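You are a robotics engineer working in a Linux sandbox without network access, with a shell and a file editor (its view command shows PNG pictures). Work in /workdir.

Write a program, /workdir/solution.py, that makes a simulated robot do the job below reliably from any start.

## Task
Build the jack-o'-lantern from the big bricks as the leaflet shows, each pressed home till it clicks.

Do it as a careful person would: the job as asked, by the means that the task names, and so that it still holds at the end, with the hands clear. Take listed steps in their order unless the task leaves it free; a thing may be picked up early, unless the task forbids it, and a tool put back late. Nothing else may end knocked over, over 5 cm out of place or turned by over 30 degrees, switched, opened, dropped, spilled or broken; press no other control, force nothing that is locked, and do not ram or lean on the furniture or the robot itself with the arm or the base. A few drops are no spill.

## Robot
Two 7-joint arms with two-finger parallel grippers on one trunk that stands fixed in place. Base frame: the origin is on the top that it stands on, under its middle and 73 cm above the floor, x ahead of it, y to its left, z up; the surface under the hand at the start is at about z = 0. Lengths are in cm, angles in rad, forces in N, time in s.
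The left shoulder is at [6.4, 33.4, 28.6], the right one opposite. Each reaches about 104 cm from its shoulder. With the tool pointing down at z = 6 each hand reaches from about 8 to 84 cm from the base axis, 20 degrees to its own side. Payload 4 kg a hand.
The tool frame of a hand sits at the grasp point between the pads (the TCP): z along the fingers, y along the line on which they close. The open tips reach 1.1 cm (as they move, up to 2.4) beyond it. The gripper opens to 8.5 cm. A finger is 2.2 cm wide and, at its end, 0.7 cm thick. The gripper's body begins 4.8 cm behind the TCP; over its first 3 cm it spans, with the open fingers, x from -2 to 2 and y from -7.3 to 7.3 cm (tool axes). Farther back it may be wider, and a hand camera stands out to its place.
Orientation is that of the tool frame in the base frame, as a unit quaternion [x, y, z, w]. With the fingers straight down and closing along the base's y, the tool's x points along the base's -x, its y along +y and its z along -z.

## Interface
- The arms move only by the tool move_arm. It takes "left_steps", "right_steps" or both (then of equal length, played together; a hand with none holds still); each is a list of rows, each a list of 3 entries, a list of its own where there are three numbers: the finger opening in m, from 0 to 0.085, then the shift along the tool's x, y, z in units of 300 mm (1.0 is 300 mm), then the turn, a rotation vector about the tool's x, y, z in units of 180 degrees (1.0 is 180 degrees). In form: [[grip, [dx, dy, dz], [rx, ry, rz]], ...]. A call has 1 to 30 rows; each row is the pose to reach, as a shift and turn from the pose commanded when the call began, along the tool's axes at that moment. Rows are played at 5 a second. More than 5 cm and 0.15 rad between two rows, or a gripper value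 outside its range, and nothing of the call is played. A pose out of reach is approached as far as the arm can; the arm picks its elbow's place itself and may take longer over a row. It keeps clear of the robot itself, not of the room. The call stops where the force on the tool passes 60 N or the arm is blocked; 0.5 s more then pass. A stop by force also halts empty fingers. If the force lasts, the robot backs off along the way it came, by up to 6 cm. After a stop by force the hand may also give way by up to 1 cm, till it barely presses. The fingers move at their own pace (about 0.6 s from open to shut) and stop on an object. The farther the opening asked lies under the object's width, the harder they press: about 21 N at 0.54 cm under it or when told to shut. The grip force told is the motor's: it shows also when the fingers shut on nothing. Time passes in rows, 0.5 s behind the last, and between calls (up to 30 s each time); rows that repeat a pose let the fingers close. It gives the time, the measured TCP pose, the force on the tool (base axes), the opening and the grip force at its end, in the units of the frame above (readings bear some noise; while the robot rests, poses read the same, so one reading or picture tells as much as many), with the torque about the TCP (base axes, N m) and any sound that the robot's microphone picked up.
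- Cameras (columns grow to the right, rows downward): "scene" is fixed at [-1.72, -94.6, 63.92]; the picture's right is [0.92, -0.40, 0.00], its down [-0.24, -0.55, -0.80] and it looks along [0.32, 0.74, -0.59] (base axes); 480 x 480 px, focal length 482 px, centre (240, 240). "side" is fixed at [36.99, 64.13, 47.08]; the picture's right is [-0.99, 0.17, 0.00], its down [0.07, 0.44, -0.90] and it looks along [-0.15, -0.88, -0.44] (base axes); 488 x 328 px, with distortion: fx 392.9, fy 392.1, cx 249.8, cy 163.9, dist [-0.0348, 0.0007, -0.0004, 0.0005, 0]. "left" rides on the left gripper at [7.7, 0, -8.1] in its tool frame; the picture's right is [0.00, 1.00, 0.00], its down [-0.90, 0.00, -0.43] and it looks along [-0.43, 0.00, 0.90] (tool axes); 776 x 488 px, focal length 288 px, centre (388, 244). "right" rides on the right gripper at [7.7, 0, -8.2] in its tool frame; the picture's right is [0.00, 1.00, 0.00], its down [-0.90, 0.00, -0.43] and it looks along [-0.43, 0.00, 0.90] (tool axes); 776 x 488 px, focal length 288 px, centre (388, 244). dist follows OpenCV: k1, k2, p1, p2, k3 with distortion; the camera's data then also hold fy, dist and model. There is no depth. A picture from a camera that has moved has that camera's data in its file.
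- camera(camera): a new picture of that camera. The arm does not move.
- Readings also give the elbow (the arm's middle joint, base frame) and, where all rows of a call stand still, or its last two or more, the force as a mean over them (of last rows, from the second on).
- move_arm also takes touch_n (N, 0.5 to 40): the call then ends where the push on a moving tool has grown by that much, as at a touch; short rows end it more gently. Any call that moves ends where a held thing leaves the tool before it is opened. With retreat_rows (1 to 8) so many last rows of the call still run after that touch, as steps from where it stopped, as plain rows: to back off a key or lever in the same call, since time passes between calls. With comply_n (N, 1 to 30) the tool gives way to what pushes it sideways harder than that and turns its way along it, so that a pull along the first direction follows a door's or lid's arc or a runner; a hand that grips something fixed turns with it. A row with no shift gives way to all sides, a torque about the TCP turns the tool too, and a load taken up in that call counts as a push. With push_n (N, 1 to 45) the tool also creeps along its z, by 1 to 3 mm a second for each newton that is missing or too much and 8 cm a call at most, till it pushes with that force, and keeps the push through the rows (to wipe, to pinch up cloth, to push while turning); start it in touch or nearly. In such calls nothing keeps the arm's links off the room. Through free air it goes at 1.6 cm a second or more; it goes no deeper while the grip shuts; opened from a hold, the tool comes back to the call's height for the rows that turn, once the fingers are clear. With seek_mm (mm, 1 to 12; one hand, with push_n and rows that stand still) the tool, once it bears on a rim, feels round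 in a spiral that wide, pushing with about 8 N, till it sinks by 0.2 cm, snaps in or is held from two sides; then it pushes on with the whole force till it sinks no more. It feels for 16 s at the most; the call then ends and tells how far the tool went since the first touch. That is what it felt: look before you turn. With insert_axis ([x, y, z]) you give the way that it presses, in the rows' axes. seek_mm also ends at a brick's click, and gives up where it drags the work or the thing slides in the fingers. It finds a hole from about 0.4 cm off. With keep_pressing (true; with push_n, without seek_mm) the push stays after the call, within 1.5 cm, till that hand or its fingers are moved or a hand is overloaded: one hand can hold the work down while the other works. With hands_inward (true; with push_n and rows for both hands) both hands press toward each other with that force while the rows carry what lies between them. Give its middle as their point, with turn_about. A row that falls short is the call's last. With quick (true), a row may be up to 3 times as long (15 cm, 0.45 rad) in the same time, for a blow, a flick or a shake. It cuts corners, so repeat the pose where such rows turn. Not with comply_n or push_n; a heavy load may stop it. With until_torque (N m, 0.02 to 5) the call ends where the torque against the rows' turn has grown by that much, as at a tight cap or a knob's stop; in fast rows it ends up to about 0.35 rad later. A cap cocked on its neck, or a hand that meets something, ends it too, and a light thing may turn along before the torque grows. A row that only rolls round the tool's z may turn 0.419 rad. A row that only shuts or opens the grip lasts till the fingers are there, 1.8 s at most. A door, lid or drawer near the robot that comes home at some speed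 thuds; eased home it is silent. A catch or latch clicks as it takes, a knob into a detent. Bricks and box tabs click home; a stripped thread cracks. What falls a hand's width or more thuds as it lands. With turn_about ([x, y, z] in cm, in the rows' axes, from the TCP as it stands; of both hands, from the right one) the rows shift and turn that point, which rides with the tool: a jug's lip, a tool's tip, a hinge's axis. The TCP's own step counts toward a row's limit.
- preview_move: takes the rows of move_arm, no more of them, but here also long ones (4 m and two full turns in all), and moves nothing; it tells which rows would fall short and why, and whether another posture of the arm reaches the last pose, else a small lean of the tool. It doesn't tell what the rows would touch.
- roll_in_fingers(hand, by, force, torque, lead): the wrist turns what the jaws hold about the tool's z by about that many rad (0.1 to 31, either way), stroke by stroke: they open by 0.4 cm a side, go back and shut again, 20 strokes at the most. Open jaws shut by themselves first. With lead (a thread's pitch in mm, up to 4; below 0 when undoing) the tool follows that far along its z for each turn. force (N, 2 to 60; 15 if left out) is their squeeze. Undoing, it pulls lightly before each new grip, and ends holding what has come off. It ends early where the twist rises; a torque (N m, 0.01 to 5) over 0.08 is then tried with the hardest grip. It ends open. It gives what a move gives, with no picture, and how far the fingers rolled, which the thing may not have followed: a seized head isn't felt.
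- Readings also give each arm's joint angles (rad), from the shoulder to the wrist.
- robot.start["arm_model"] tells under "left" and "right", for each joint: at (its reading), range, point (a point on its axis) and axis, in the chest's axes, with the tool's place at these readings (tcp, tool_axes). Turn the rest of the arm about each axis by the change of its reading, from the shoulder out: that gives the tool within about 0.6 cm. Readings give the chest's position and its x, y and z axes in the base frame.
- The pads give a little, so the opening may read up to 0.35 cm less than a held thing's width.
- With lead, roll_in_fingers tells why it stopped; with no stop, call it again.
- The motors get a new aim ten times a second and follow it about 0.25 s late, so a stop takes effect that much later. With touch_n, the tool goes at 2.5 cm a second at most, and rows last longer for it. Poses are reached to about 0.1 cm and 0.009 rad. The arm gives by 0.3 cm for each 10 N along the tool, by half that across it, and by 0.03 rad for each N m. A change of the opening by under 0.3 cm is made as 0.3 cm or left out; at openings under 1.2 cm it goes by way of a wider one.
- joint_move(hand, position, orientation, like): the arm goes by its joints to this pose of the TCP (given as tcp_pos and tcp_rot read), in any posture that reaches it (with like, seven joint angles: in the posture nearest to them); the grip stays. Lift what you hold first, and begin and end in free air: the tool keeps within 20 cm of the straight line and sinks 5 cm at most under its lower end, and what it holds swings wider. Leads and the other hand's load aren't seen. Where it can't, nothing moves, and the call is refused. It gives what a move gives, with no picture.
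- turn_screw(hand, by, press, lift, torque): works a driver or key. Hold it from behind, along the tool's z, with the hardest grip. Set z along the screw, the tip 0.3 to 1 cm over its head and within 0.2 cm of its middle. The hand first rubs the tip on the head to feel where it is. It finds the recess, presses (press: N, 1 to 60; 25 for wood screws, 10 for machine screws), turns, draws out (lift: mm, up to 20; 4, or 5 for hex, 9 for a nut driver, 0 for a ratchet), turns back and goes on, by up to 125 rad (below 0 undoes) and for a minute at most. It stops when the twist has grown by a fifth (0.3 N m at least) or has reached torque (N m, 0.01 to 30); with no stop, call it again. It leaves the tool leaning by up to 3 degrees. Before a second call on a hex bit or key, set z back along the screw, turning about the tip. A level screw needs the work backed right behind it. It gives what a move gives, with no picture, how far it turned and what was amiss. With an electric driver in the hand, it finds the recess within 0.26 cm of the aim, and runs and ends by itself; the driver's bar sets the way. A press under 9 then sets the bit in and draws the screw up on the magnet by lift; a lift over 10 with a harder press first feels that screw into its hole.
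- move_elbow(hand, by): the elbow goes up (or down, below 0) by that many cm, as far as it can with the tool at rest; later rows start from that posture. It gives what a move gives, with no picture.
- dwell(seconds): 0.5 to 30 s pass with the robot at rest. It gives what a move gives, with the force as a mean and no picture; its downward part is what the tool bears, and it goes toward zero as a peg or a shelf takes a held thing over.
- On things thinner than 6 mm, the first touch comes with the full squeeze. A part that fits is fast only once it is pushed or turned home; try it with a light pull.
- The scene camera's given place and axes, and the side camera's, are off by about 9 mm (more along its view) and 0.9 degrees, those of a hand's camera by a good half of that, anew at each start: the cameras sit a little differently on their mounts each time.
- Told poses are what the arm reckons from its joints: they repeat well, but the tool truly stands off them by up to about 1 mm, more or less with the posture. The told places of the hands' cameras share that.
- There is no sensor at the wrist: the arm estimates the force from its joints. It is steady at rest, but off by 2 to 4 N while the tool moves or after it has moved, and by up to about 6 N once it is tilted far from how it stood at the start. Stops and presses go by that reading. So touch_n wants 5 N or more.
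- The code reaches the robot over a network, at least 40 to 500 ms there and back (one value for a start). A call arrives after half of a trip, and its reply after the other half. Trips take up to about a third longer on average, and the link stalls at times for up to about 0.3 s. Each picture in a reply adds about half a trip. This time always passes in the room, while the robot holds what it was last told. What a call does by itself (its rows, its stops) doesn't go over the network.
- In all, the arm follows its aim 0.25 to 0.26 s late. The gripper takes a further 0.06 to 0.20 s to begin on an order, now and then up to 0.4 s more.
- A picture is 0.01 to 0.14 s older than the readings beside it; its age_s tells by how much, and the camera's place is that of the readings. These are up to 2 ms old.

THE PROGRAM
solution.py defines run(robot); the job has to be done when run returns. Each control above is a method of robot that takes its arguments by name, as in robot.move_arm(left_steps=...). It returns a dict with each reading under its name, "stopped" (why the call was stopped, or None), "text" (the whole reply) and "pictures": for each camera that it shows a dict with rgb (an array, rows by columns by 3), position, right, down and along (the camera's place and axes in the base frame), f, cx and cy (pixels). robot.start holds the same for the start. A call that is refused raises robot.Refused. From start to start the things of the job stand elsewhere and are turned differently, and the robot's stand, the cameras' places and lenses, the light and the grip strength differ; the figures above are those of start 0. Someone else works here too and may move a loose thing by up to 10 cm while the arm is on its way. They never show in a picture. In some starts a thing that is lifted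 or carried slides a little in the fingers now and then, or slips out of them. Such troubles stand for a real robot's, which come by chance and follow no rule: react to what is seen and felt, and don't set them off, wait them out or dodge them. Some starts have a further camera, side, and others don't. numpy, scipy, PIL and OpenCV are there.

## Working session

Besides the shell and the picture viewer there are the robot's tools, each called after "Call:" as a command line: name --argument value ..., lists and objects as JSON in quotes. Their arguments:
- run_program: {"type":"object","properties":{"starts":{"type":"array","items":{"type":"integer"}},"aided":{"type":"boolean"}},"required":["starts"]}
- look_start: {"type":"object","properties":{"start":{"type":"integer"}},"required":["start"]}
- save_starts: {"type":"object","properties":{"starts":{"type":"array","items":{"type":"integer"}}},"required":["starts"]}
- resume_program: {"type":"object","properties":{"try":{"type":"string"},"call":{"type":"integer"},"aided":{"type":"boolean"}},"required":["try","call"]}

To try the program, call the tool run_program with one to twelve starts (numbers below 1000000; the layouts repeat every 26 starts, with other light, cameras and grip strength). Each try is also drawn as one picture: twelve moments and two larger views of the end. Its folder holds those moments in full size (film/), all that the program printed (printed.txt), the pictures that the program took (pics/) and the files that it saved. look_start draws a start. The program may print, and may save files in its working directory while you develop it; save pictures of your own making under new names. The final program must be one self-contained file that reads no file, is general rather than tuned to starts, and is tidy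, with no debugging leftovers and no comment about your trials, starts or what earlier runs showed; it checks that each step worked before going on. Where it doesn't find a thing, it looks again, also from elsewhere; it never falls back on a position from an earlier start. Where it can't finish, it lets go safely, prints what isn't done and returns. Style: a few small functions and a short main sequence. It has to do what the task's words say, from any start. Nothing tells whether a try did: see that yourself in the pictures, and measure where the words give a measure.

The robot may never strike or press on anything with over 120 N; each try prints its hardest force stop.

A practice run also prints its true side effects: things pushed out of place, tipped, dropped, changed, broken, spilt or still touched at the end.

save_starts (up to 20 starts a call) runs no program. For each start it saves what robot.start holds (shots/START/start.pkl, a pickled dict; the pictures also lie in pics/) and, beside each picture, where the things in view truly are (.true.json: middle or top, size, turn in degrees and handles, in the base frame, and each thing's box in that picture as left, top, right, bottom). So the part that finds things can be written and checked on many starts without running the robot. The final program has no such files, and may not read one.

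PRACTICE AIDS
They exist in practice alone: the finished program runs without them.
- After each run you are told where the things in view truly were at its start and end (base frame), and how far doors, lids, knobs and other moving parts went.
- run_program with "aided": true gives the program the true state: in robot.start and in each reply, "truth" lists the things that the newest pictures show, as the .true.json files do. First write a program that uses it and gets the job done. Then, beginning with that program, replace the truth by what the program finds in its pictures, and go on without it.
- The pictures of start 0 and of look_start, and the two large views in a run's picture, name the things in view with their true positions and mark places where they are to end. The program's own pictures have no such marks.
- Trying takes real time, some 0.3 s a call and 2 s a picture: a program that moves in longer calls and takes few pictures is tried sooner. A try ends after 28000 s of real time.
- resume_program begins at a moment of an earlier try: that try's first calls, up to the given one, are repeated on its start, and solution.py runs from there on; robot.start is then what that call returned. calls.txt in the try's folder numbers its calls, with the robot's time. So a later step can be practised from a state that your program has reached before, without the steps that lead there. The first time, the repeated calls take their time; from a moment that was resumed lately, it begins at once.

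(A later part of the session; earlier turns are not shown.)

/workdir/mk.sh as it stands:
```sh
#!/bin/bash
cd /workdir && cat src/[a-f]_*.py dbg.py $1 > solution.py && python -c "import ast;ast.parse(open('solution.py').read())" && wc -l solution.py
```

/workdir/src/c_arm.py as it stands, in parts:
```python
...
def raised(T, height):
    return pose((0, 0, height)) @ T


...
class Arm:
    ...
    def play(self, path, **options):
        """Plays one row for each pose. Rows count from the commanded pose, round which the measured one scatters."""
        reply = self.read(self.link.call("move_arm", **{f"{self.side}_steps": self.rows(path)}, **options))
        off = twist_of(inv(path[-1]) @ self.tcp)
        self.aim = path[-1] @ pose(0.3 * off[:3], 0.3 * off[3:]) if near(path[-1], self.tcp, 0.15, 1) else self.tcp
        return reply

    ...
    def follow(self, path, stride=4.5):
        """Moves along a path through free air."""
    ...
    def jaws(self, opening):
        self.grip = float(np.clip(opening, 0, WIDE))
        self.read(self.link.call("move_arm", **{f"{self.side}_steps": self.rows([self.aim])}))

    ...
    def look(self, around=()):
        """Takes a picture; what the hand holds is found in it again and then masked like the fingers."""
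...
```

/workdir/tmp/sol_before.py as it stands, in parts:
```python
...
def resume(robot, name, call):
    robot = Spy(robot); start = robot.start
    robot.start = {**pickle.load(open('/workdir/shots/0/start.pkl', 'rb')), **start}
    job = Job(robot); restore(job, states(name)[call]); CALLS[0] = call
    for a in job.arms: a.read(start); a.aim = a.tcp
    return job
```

View /workdir/runs/049_start1121/film.png

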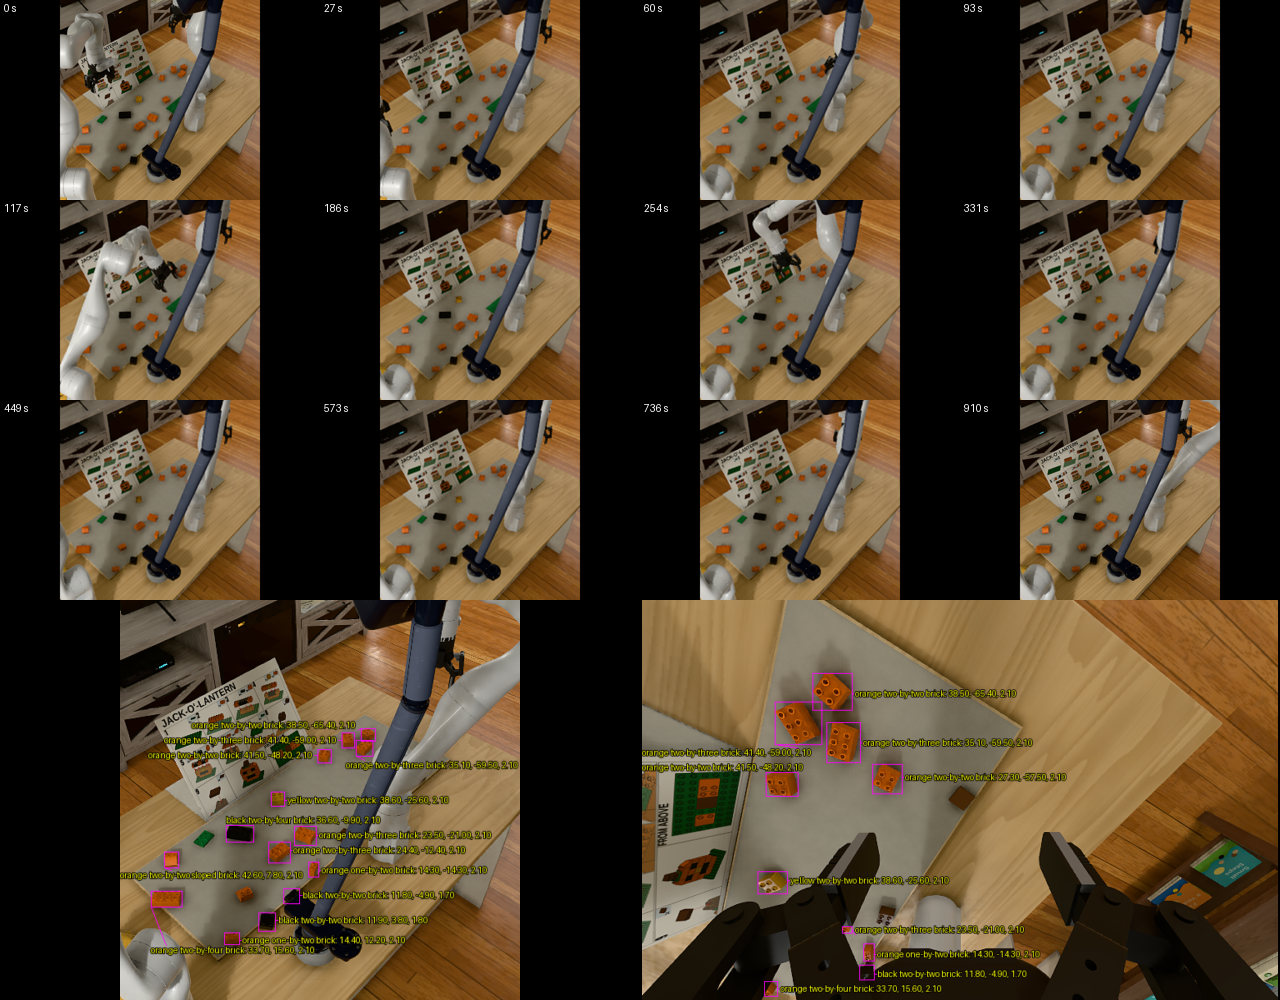

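```bash
cd /workdir; cat > tmp/e.py <<'E'
def run(robot):
    job = resume(robot, '049_start1121', 75)
    arm, room = job.arms[0], job.room
    low = arm.tcp
    arm.look()
    arm.play([raised(low, 0.8)]*2)
    arm.jaws(5.7)
    print(arm.opening, arm.force)
    arm.look()
    arm.follow([raised(arm.tcp, 5)], 1.5)
    arm.look()
E
./mk.sh tmp/e.py
```

```text
1802 solution.py
```

Call:
resume_program --try "049_start1121" --call 75

```text
start 1121: the program ran to its end; ended at 213 s after 6 calls; force stops 0; side effects: none; picture: runs/050_start1121/film.png
truly, at the start (base frame, cm): green base plate middle [18.5, -39.3, 1.4], turned -89.0 degrees; orange two-by-three brick middle [23.5, -21.0, 2.1], turned -162.0 degrees; orange two-by-three brick middle [35.1, -59.5, 2.1], turned -83.0 degrees; orange two-by-two brick middle [38.5, -65.4, 2.1], turned -105.0 degrees; black two-by-four brick middle [35.5, -12.5, 2.1], turned -134.0 degrees; orange two-by-two brick middle [41.5, -48.2, 2.1], turned -155.0 degrees; orange two-by-three brick middle [24.4, -12.4, 2.1], turned -92.0 degrees; yellow two-by-two brick middle [38.6, -25.6, 2.1], turned 143.0 degrees; orange two-by-three brick middle [41.4, -59.0, 2.1], turned -40.0 degrees; orange one-by-two brick middle [14.3, -14.3, 2.1], turned 115.0 degrees; black two-by-two brick middle [11.8, -4.9, 1.7], turned -179.0 degrees; orange two-by-two brick middle [27.2, -35.8, 2.1], turned 78.0 degrees; black two-by-two brick middle [11.9, 3.8, 1.8], turned -140.0 degrees; orange one-by-two brick middle [14.4, 12.2, 2.1], turned 51.0 degrees; orange two-by-two sloped brick middle [42.6, 7.8, 2.1], turned 141.0 degrees; orange two-by-four brick middle [33.7, 15.6, 2.1], turned 44.0 degrees
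truly, at the end (base frame, cm): green base plate middle [34.3, -43.3, 1.4], turned -86.0 degrees; orange two-by-three brick middle [23.5, -21.0, 2.1], turned -162.0 degrees; orange two-by-three brick middle [35.1, -59.5, 2.1], turned -83.0 degrees; orange two-by-two brick middle [38.5, -65.4, 2.1], turned -105.0 degrees; black two-by-four brick middle [35.5, -12.5, 2.1], turned -134.0 degrees; orange two-by-two brick middle [41.5, -48.2, 2.1], turned -155.0 degrees; orange two-by-three brick middle [24.4, -12.4, 2.1], turned -92.0 degrees; yellow two-by-two brick middle [38.6, -25.6, 2.1], turned 143.0 degrees; orange two-by-three brick middle [41.4, -59.0, 2.1], turned -40.0 degrees; orange one-by-two brick middle [14.3, -14.3, 2.1], turned 115.0 degrees; black two-by-two brick middle [11.8, -4.9, 1.7], turned -179.0 degrees; orange two-by-two brick middle [27.3, -57.5, 2.1], turned 90.0 degrees; black two-by-two brick middle [11.9, 3.8, 1.8], turned -140.0 degrees; orange one-by-two brick middle [14.4, 12.2, 2.1], turned 51.0 degrees; orange two-by-two sloped brick middle [42.6, 7.8, 2.1], turned 141.0 degrees; orange two-by-four brick middle [33.7, 15.6, 2.1], turned 44.0 degrees
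5.73 -1.1572004542532155
```

```bash
cd /workdir && ls && wc -l src/* && cat mk.sh final.sh ed.py
```

```text
col.py
cropm.py
dbg.py
dv.py
ed.py
exp.py
exp2.py
exp3.py
final.sh
keep
lib_dev.py
mk.sh
mont.py
off.py
ol.py
pics
reg.sh
runs
shots
slip.py
slip2.py
sm.sh
solution.py
src
st.py
start0
stray.py
t1.py
t10.py
t11.py
t12.py
t13.py
t14.py
t15.py
t16.py
t2.py
t20.py
t21.py
t22.py
t23.py
t3.py
t30.py
t31.py
t32.py
t33.py
t34.py
t35.py
t36.py
t4.py
t40.py
t41.py
t42.py
t43.py
t44.py
t5.py
t50.py
t51.py
t52.py
t53.py
t54.py
t55.py
t6.py
t7.py
t8.py
t9.py
tmp
tools_montage.py
tools_truth.py
  189 src/a_shapes.py
  118 src/b_vision.py
  254 src/c_arm.py
  423 src/d_room.py
  271 src/e_plan.py
  481 src/f_job.py
 1736 total
#!/bin/bash
cd /workdir && cat src/[a-f]_*.py dbg.py $1 > solution.py && python -c "import ast;ast.parse(open('solution.py').read())" && wc -l solution.py
#!/bin/bash
# the clean file: sources without their dev-only lines
cd /workdir && cat src/[a-f]_*.py | grep -v '#dbg$' > ${1:-solution.py} && python -c "import ast;ast.parse(open('${1:-solution.py}').read())" && wc -l ${1:-solution.py}
def sub(p, old, new):
    s=open(p).read(); assert s.count(old)==1,(p,old,s.count(old)); open(p,'w').write(s.replace(old,new))
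def between(p,a,b,new):
    s=open(p).read(); i=s.index(a); j=s.index(b,i); open(p,'w').write(s[:i]+new+s[j:])
A,B,C,D,E,F=('/workdir/src/'+n for n in 'a_shapes.py b_vision.py c_arm.py d_room.py e_plan.py f_job.py'.split())
```

```bash
cd /workdir && cat src/f_job.py
```

```text
# ---------------------------------------------------------------- the job

NUDGES = [(-0.04, 0.02), (-0.1, 0.02), (-0.04, 0.07), (0.02, 0.02), (-0.04, -0.04), (-0.15, 0.02), (0.08, 0.02)]
HOME = 0.16  # a part that is less than this over its seat is on the studs


class Job:
    def __init__(self, robot):
        self.link = Link(robot)
        self.arms = [Arm(self.link, robot.start, side) for side in ("left", "right")]
        self.active = self.arms[0]
        self.room = None
        self.mishap = self.active.tcp[:3, 3]

    # Moving and looking

    def move(self, arm, goal):
        self.active = arm
        arm.unwind()
        arm.follow(route(arm, self.room, goal) if self.room else arm.sweep(goal))

    def park(self, arm):
        goal = tool_at((20, 68 * arm.sign, 28), 60 * arm.sign)
        if norm(arm.tcp[:3, 3] - goal[:3, 3]) > 3:
            self.move(arm, goal)

    def go(self, arm, goal):
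        """Takes one hand to a pose, with the other one out of its way."""
        self.park(self.arms[arm.side == "left"])
        self.move(arm, goal)

    def overview(self, x):
        for arm, y in itertools.product(self.arms, (64, 50, 36, 22, 8)):
            self.go(arm, tool_at((x, y * arm.sign, 24), 90 * arm.sign))
            yield arm, arm.look()

    def views_of(self, arm, point, count):
        """Pictures of a point from sides that differ as much as possible."""
        places = most_different(list(viewpoints(arm, self.room, point, (13, 20))), arm.tcp, count)
        for tcp in sorted(places, key=lambda T: wrapped(yaw_and_tilt(T)[0] - heading(arm.span(T)))):
            arm.grip = arm.grip if arm.load else WIDE
            self.go(arm, tcp)
            yield arm.look()

    def look_at(self, spot, count):
        arm = min(self.arms, key=lambda arm: (not arm.load, abs(norm(spot[:2] - arm.shoulder[:2]) - 40)))
        views = list(self.views_of(arm, np.append(spot[:2], MAT_TOP), count))
        for view in views:
            self.room.update(view)
        if len(views) > 2:
            review(self.room, views, spot)
        return views

    def search(self, shape, spots):
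        """As long as a part of this kind is lacking, looks at these spots and then over the table, patch by patch."""
        room, ((near_edge, low), (far_edge, high)) = self.room, self.room.mat
        doubtful = [middle_of(part) for part in room.parts()
                    if part.shape.colour == shape.colour and room.surplus(part.shape) > 0]
        patches = lattice(np.linspace(near_edge - 6, far_edge - 4, 3), np.linspace(low, high, 6))
        for spot in (*doubtful, *spots, *sorted(patches, key=lambda patch: norm(patch - spots[0][:2]))):
            if room.surplus(shape) >= 0:
                return
            log('search', shape.name, spot.round()) #dbg
            views = self.look_at(spot, 4)
            if room.surplus(shape) < 0 and shape is not BASE and len(views) > 2:
                settle(room, views, fallen_guesses(room, views, spot, shape))
        if not room.count(shape):
            raise Stuck(f"no {shape.name} was found")

    def calibrate(self, arm):
        views = list(self.views_of(arm, self.room.site()[:3, 3], 6))
        for _ in range(2):
            mount = camera_mount(self.room, views)
            if mount is not None:
                arm.mount = mount
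            for view in views:
                view.remount(arm.mount)
        return views

    def get_ready(self):
        """Finds the mat and the base plate, calibrates the cameras on the plate, then finds the parts."""
        for arm in self.arms:
            arm.follow([raised(arm.tcp, 34 - arm.tcp[2, 3])])
            arm.follow(arm.sweep(tool_at((26, 60 * arm.sign, 34), 60 * arm.sign)))
        pictures = []
        for x in (32, 38, 27):
            pictures += self.overview(x)
            views = [view for _, view in pictures]
            room = Room(views, self.arms[0].posts)
            for view in views:
                room.update(view, shapes=[BASE])
            if room.count(BASE):
                break
        else:
            raise Stuck("the base plate was not found")
        self.room = room
        close_views = [view for arm in self.arms[::-1] for view in self.calibrate(arm)]
        for arm, view in pictures:
            view.remount(arm.mount)
        self.room = Room(views, self.arms[0].posts)
        self.room.set_site(room.site(), 0)
        for view in views + close_views:
            self.room.update(view)
        log('found', [f"{b.shape.name} {middle_of(b).round(1)} {lean_of(b.pose):.0f}" for b, _ in self.room.sightings], self.room.mat.ravel()) #dbg

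    # Taking and putting down

    def fetch(self, choose):
        """Takes a part by the chosen plan once a close look has confirmed that plan. Without a plan it does nothing."""
        plan = choose()
        for _ in range(8):
            if plan is None:
                return None
            arm = plan.arm
            arm.grip = plan.width + SPARE
            self.go(arm, backed(plan.tcp, APPROACH))
            view = arm.look()
            self.room.forget(plan.part)
            self.room.update(view, middle_of(plan.part))
            self.room.recognise(view, plan.part)
            if not any(overlap(part, plan.part) for part in self.room.parts()):
                raise Blocked(f"the {plan.part.shape.name} is no longer where it was")
            seen, plan = plan, choose()
            if plan and plan.arm is arm and plan.width == seen.width and near(plan.tcp, seen.tcp, 1.5, 20):
                self.take(plan)
                return plan
        raise Blocked("no way to take a part was confirmed")

    def grasp(self, plan):
        """Feels its way in from the approach and closes the jaws."""
        arm = plan.arm
        arm.follow([backed(plan.tcp, 3.5)])
        if arm.feel(plan.tcp) or not near(arm.tcp, plan.tcp, 0.3, 2):
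            arm.barred.append(plan.tcp)
            raise Blocked("a finger touched something")
        arm.jaws(plan.width - SQUEEZE)
        if abs(arm.opening - plan.width) > 0.4:
            raise Blocked("the jaws did not close on the part")

    def take(self, plan):
        arm = plan.arm
        log('take', plan.part.shape.name, middle_of(plan.part).round(1), arm.side, 'move' if plan.goal is not None else '', f'tilt {180 - lean_of(plan.tcp):.0f} lean {lean_of(plan.part.pose):.0f} cost {plan.cost:.1f}') #dbg
        self.room.put(plan.part, 0)
        self.grasp(plan)
        self.room.forget(plan.part)
        arm.load = Body(plan.part.shape, plan.hold)
        arm.follow([raised(arm.tcp, 3)], 1.5)
        view = arm.look()
        if plan.goal is None:
            shape, at = likeliest(Body(plan.part.shape, arm.tcp @ arm.load.pose), view)
            arm.load = Body(shape, inv(arm.tcp) @ at)
            if shape is not plan.part.shape or not near(plan.hold, arm.load.pose, 0.5, 6):
                raise Blocked(f"the hand does not hold the {plan.part.shape.name} as planned")

    def let_go(self, arm):
        arm.jaws(arm.opening + 0.9)
        arm.load = None
        arm.follow([backed(arm.tcp, 4)], 1.5)

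    def set_down(self, plan):
        """Lowers the held part to the plan's goal, or until it touches, and leaves it there."""
        arm, place = plan.arm, Body(plan.arm.load.shape, plan.goal @ plan.hold)
        if not near(plan.hold, arm.load.pose, 1, 15):
            return self.put_away(arm)
        self.go(arm, raised(plan.goal, 2.5))
        arm.look()
        if not near(plan.hold, arm.load.pose, 1.5, 22):
            raise Blocked(f"the {place.shape.name} has slid in the fingers")
        goal = pose(middle_of(place) - moved(plan.goal, middle_of(arm.load))) @ plan.goal
        arm.feel(raised(off_ground(self.room, goal, arm.opening), -0.05))
        log('  set down', (arm.tcp @ arm.load.pose)[:3, 3].round(2), round(lean_of(place.pose))) #dbg
        self.room.note(place, 1)
        self.let_go(arm)

    def put_away(self, arm):
        """Puts the held part on a free spot: in a handy way if there is one, else just as it is held."""
        room, (shape, hold) = self.room, arm.load
        plan = Plan(0, arm, Body(shape, arm.tcp @ hold), arm.tcp, arm.opening, hold, None)
        spots, holds = free_spots(room, plan.part), next_holds(self.arms, room, shape)
        for flips in range(3):
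            found = setting_down(self.arms, room, plan, flips, spots, holds)
            if found:
                return self.set_down(found)
        goals = (tool_at((*xy, 9), yaw) for xy in spots for yaw in range(0, 360, 90))
        self.go(arm, next((goal for goal in goals if arm.strain(goal) < 0.5), arm.tcp))
        arm.lower()
        self.let_go(arm)
        raise Blocked(f"the {shape.name} had to be put down as it was held")

    def moving_plan(self, parts, keep_clear=()):
        nearest = sorted(parts, key=lambda part: norm(middle_of(part) - self.active.tcp[:3, 3]))
        return next(filter(None, (moving_plan(self.arms, self.room, part, keep_clear) for part in nearest)), None)

    def clear(self, in_the_way, keep_clear=()):
        """Moves away those of the parts in the way that can be taken."""
        for _ in range(len(in_the_way()) + 2):
            plan = self.fetch(lambda: self.moving_plan(in_the_way(), keep_clear))
            if plan is None:
                return
            self.set_down(plan)

    # The site

    def drag_plate(self, plan):
        arm = plan.arm
        arm.grip = plan.width
        self.go(arm, backed(plan.tcp, APPROACH))
        arm.follow([raised(plan.tcp, 1.5)])
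        if not arm.feel(raised(plan.tcp, -1), 5) or arm.tcp[2, 3] < plan.tcp[2, 3] - 0.45:
            raise Blocked("the fingertips missed the base plate")
        log('  touch', arm.tcp[:3, 3].round(2), arm.force) #dbg
        start = raised(arm.tcp, -0.3)
        arm.play(arm.steps([start, plan.goal @ inv(plan.tcp) @ start], 1.2)[:30], touch_n=30)
        log('  dragged', arm.tcp[:3, 3].round(2), arm.force, arm.opening) #dbg
        arm.follow([raised(arm.tcp, 5)], 1.5)

    def carry_plate(self, plan):
        arm = plan.arm
        arm.grip = plan.width + SPARE
        self.go(arm, backed(plan.tcp, APPROACH))
        self.grasp(plan)
        arm.play(arm.steps([raised(plan.tcp, MAT_TOP + 0.5), raised(plan.goal, 0.5), plan.goal], 1.2)[:30], touch_n=30)
        log('  carried', arm.tcp[:3, 3].round(2), arm.force, arm.opening) #dbg
        self.let_go(arm)

    def shift_plate(self, shift):
        """Moves the plate all or part of the way, by its studs while it is bare, and finds it again."""
        room = self.room
        ways, move = (carrying_plans, self.carry_plate) if room.built else (dragging_plans, self.drag_plate)
        for share in (1, 0.6, 0.3):
            plan = min(ways(self.arms, room, shift * share), key=lambda plan: plan.cost, default=None)
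            if plan:
                log('drag', shift, share, plan.arm.side, plan.tcp[:3, 3].round(1), f'tilt {180 - lean_of(plan.tcp):.0f} cost {plan.cost:.1f}') #dbg
                room.set_site(room.site(), 0)
                move(plan)
                room.set_site(pose(shift * share) @ levelled(room.site()), 0)
                return self.search(BASE, [room.site()[:3, 3]])
        raise Stuck("the base plate is out of reach")

    def crowding(self):
        """The parts near the site that the hand could not take from beside the finished wall."""
        room = self.room
        return [part for part in room.parts() if norm(middle_of(part) - room.site()[:3, 3]) < 15
                and not any(building_plans(room, part, next_holds(self.arms, room, part.shape),
                                           SEATS[:max(k for k, seat in enumerate(SEATS) if seat.shape is part.shape)]))]

    def prepare_site(self):
        """Brings the base plate to a good site and makes room around it."""
        room = self.room
        for _ in range(5):
            log('site', room.site()[:3, 3].round(1), round(heading(room.site()[:3, 0])), round(lean_of(room.site()), 1)) #dbg
            if good_site(self.arms, room, room.site(), 0):
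                return self.clear(self.crowding)
            if off_mat(room.site()) and not room.built:  # To get up the mat's edge, it needs its first brick as a handle.
                self.add(min(SEATS[:2], key=lambda seat: reach_cost(self.arms, room, room.site(), seat)))
            shift = plate_shift(self.arms, room)
            area = swept(room.site(), shift)
            self.clear(lambda: lying_on(room, area), [area])
            self.shift_plate(shift)
        raise Stuck("the base plate could not be brought to a good place")

    # Building

    def plan_for(self, seat):
        """The best plan toward filling a seat: with a part as it lies, else by moving it, else by moving its neighbours."""
        room = self.room
        parts, holds = room.parts(seat.shape), list(seat_holds(self.arms, room, room.site(), seat))
        plans = [plan for part in parts for plan in building_plans(room, part, holds)]
        if plans:
            return min(plans, key=lambda plan: plan.cost)
        around = [middle_of(part) + radius * AROUND for part in parts for radius in (3, 6)]
        return self.moving_plan(parts) or parts and self.moving_plan(lying_on(room, np.vstack(around)), around) or None

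    def line_up(self, plan, seat):
        """Finds the held part and the structure in one picture; returns the tool pose that would seat the part.

        None means that the structure does not stand where it stood.
        """
        arm, room = plan.arm, self.room
        view, site = arm.look(room.structure()), levelled(room.site(), 0 if off_mat(room.site()) else MAT_TOP)
        found, *shifted = (fit(room.group(), site @ pose((shift, 0, 0)), [view], (1, 1, 0.15, 0.4, 0.4, 5))
                           for shift in (0, PITCH, -PITCH))
        log('  site', twist_of(inv(site) @ found.pose).round(2), round(found.share, 2), found.score, [other.score for other in shifted]) #dbg
        a_stud_off = norm(found.pose[:2, 3] - site[:2, 3]) > PITCH / 2 or any(other.score > found.score + 20 for other in shifted)
        if a_stud_off or found.share < 0.6 or found.pose[2, 3] > site[2, 3] + 0.2:
            return None
        if not arm.sure or not near(plan.hold, arm.load.pose, 0.5, 6):
            raise Blocked(f"the {seat.shape.name} has slid in the fingers")
        room.set_site(found.pose)
        return found.pose @ seat.pose @ inv(arm.load.pose)

    def bring(self, plan, seat):
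        """Carries the part to just over its seat, coming down a little away from its neighbours."""
        arm, room = plan.arm, self.room
        self.go(arm, raised(room.site() @ seat.pose @ inv(plan.hold), 3.6))
        beside = [other.pose[0, 3] for other in room.built if other.pose[2, 3] == seat.pose[2, 3]]
        away = pose(0.2 * room.site()[:3, 0] * (np.sign(seat.pose[0, 3] - beside[0]) if beside else 0))
        goal = self.line_up(plan, seat)
        if goal is not None:
            arm.follow([away @ raised(goal, 3)])
            if arm.feel(away @ raised(goal, 0.8)):
                raise Blocked("something is in the way over the seat")
            goal = self.line_up(plan, seat)
        if goal is None:
            room.set_site(room.site(), 0)
            raise Blocked("the structure is not where it was")
        return goal

    def clicked(self, count, height):
        """Whether so many joints have clicked. A click while the part is still at a height over its seat isn't its own."""
        self.link.joints = min(self.link.joints, count - (height > HOME))
        return self.link.joints == count

    def sink(self, plan, seat, goal):
        """Pushes the part onto the studs; where it rests on their tops, lifts it and tries a little to one side."""
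        arm, count = plan.arm, len(self.room.built) + 1
        for nudge in NUDGES:
            goal = goal @ pose((*nudge, 0))
            arm.play([raised(goal, height) for height in (0.65, 0.65, 0.54, 0.43, 0.43, 0.32, 0.32, 0.21, 0.1)])
            log('  down', nudge, twist_of(inv(goal) @ arm.tcp).round(2), round(arm.force, 1), self.link.joints) #dbg
            for force in (11, 17) if studs_under(seat) > 2 else (11,):
                height = arm.tcp[2, 3] - goal[2, 3]
                if not self.clicked(count, height) and abs(height) < 0.6:
                    arm.push(force)
                    log('  push', force, twist_of(inv(goal) @ arm.tcp).round(2), round(arm.force, 1), self.link.joints) #dbg
            low, height = arm.tcp, arm.tcp[2, 3] - goal[2, 3]
            if self.clicked(count, height) or abs(height) < HOME:
                return
            if height < -0.6:
                self.room.set_site(self.room.site(), 0)
                raise Blocked(f"the {seat.shape.name} met no studs")
            arm.follow([raised(goal, 0.8)], 0.3)
            goal = self.line_up(plan, seat)
            if goal is None:  # The structure has come along, so the part grips its studs.
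                log('  came along') #dbg
                return arm.follow([low], 0.2)
        raise Blocked(f"the {seat.shape.name} did not go onto the studs")

    def press(self, seat):
        """Presses on a part with the fingertips, harder and harder, until it clicks; tells whether it is on its seat."""
        room, home = self.room, self.room.site() @ seat.pose
        holds = [(cost + 3 * travel_cost(arm, home @ hold) - studs_pressed(seat.shape, hold), arm, home @ hold)
                 for cost, arm, hold in seat_holds(self.arms, room, room.site(), seat)]
        if not holds:
            raise Blocked(f"the {seat.shape.name} is out of reach")
        _, arm, top = min(holds, key=lambda hold: hold[0])
        arm.grip = 0.9
        top[2, 3] = moved(home, seat.shape.outline)[:, 2].max() + tip_depth(arm.grip)
        self.go(arm, raised(top, 2.2))
        arm.feel(raised(top, 0.1))
        for force in np.linspace(8, min(45, 8 * studs_under(seat)), 5)[[1, 2, 3, 4, 4]]:
            arm.push(force)
            height = arm.tcp[2, 3] - top[2, 3]
            log('  press', force, seat.shape.name, twist_of(inv(top) @ arm.tcp).round(2), round(arm.force, 1), self.link.joints) #dbg
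            if self.clicked(len(room.built), height) or abs(height) > 0.6:
                break
        arm.play(arm.steps([raised(top, 3)], 1.5))
        return -0.6 < height < 0.3

    def firm_up(self):
        """As long as a click is missing, presses on the topmost parts, the newest first."""
        built = self.room.built
        for seat in topmost(built)[::-1]:
            if self.link.joints < len(built) and not self.press(seat):
                built.remove(seat)
                raise Blocked(f"the {seat.shape.name} is not on its seat")
        if self.link.joints < len(built):
            print(f"One click was not heard, though the {built[-1].shape.name} is pressed down to its seat.")
        self.link.joints = len(built)

    def obtain(self, seat):
        """Takes a part for a seat, after moving and turning parts as needed; returns the plan by which it was taken."""
        room = self.room
        self.search(seat.shape, [self.mishap, room.site()[:3, 3]])
        self.clear(lambda: lying_on(room, moved(room.site(), lattice(np.linspace(-6, 6, 13), range(-3, 4), [0]))))
        for _ in range(10):
            plan = self.fetch(lambda: self.plan_for(seat))
            if plan is None:
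                spots = [middle_of(part) for part in room.parts(seat.shape)]
                room.sightings = [old for old in room.sightings if old.body.shape is not seat.shape]
                self.search(seat.shape, spots + [self.mishap])
            elif plan.goal is None:
                return plan
            else:
                self.set_down(plan)
        raise Stuck(f"no {seat.shape.name} could be taken")

    def add(self, seat):
        plan = self.obtain(seat)
        self.sink(plan, seat, self.bring(plan, seat))
        self.room.built.append(seat)
        self.let_go(plan.arm)
        self.firm_up()
        log('BUILT', len(self.room.built)) #dbg

    def build(self, seats):
        """Fills those of the seats that are empty and sees to it that every part has clicked."""
        if not good_site(self.arms, self.room, self.room.site(), -0.3):
            self.prepare_site()
        self.firm_up()
        for seat in seats:
            if seat not in self.room.built:
                self.add(seat)

    def inspect(self):
        """Looks at the finished structure from three sides and puts back a topmost part that has come off."""
        self.build(SEATS)
        views = self.look_at(self.room.site()[:3, 3], 3)
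        log('inspect', [int(self.room.evidence(views, seat)) for seat in SEATS]) #dbg
        for seat in topmost(SEATS):
            if self.room.evidence(views, seat) < -20:
                self.room.built.remove(seat)
                raise Blocked(f"the {seat.shape.name} is not on its seat")

    # Trouble

    def back_off(self):
        """Frees the hand that was last at work."""
        arm = self.active
        if arm.load and arm.lost_load():
            arm.load = None
        if not arm.load:
            arm.jaws(arm.opening + 0.9)
        arm.play(arm.steps([raised(backed(arm.tcp, 3), 2)], 1.5))

    def recover(self):
        """After a mishap, looks at its place anew and empties the hand."""
        self.mishap = self.active.tcp[:3, 3]
        self.back_off()
        if self.room:
            self.look_at(self.mishap, 3)
            self.search(BASE, [self.room.site()[:3, 3]])
        for arm in self.arms:
            if arm.load:
                self.put_away(arm)

    def insist(self, step, *arguments):
        """Tries a step again and again until it goes without a mishap."""
        trouble = None
        for arm in self.arms:
            arm.barred = []
        for _ in range(8):
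            try:
                if trouble:
                    self.recover()
                return step(*arguments)
            except Blocked as blocked:
                trouble = blocked
                print(f"Looking again, as {trouble}.")
                log('TROUBLE', trouble, self.active.tcp[:3, 3].round(1)) #dbg
        raise Stuck(trouble)

    def withdraw(self):
        """Leaves both hands empty and clear of the work."""
        with contextlib.suppress(Blocked, Stuck):
            self.back_off()
            if self.active.load:
                self.put_away(self.active)
        for arm in self.arms:
            with contextlib.suppress(Blocked):
                if arm.load:
                    arm.lower()
                    self.let_go(arm)
                self.park(arm)


def run(robot):
    job = Job(robot)
    try:
        job.insist(job.get_ready)
        job.insist(job.prepare_site)
        for count in range(len(SEATS)):
            job.insist(job.build, SEATS[:count + 1])
        job.insist(job.inspect)
        print("Done: all parts are pressed home on their seats.")
    except (Blocked, Stuck) as trouble:
        left = job.room.to_build() if job.room else SEATS
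        print(f"Not done, as {trouble}. Still to be built: {', '.join(seat.shape.name for seat in left)}.")
    job.withdraw()
```

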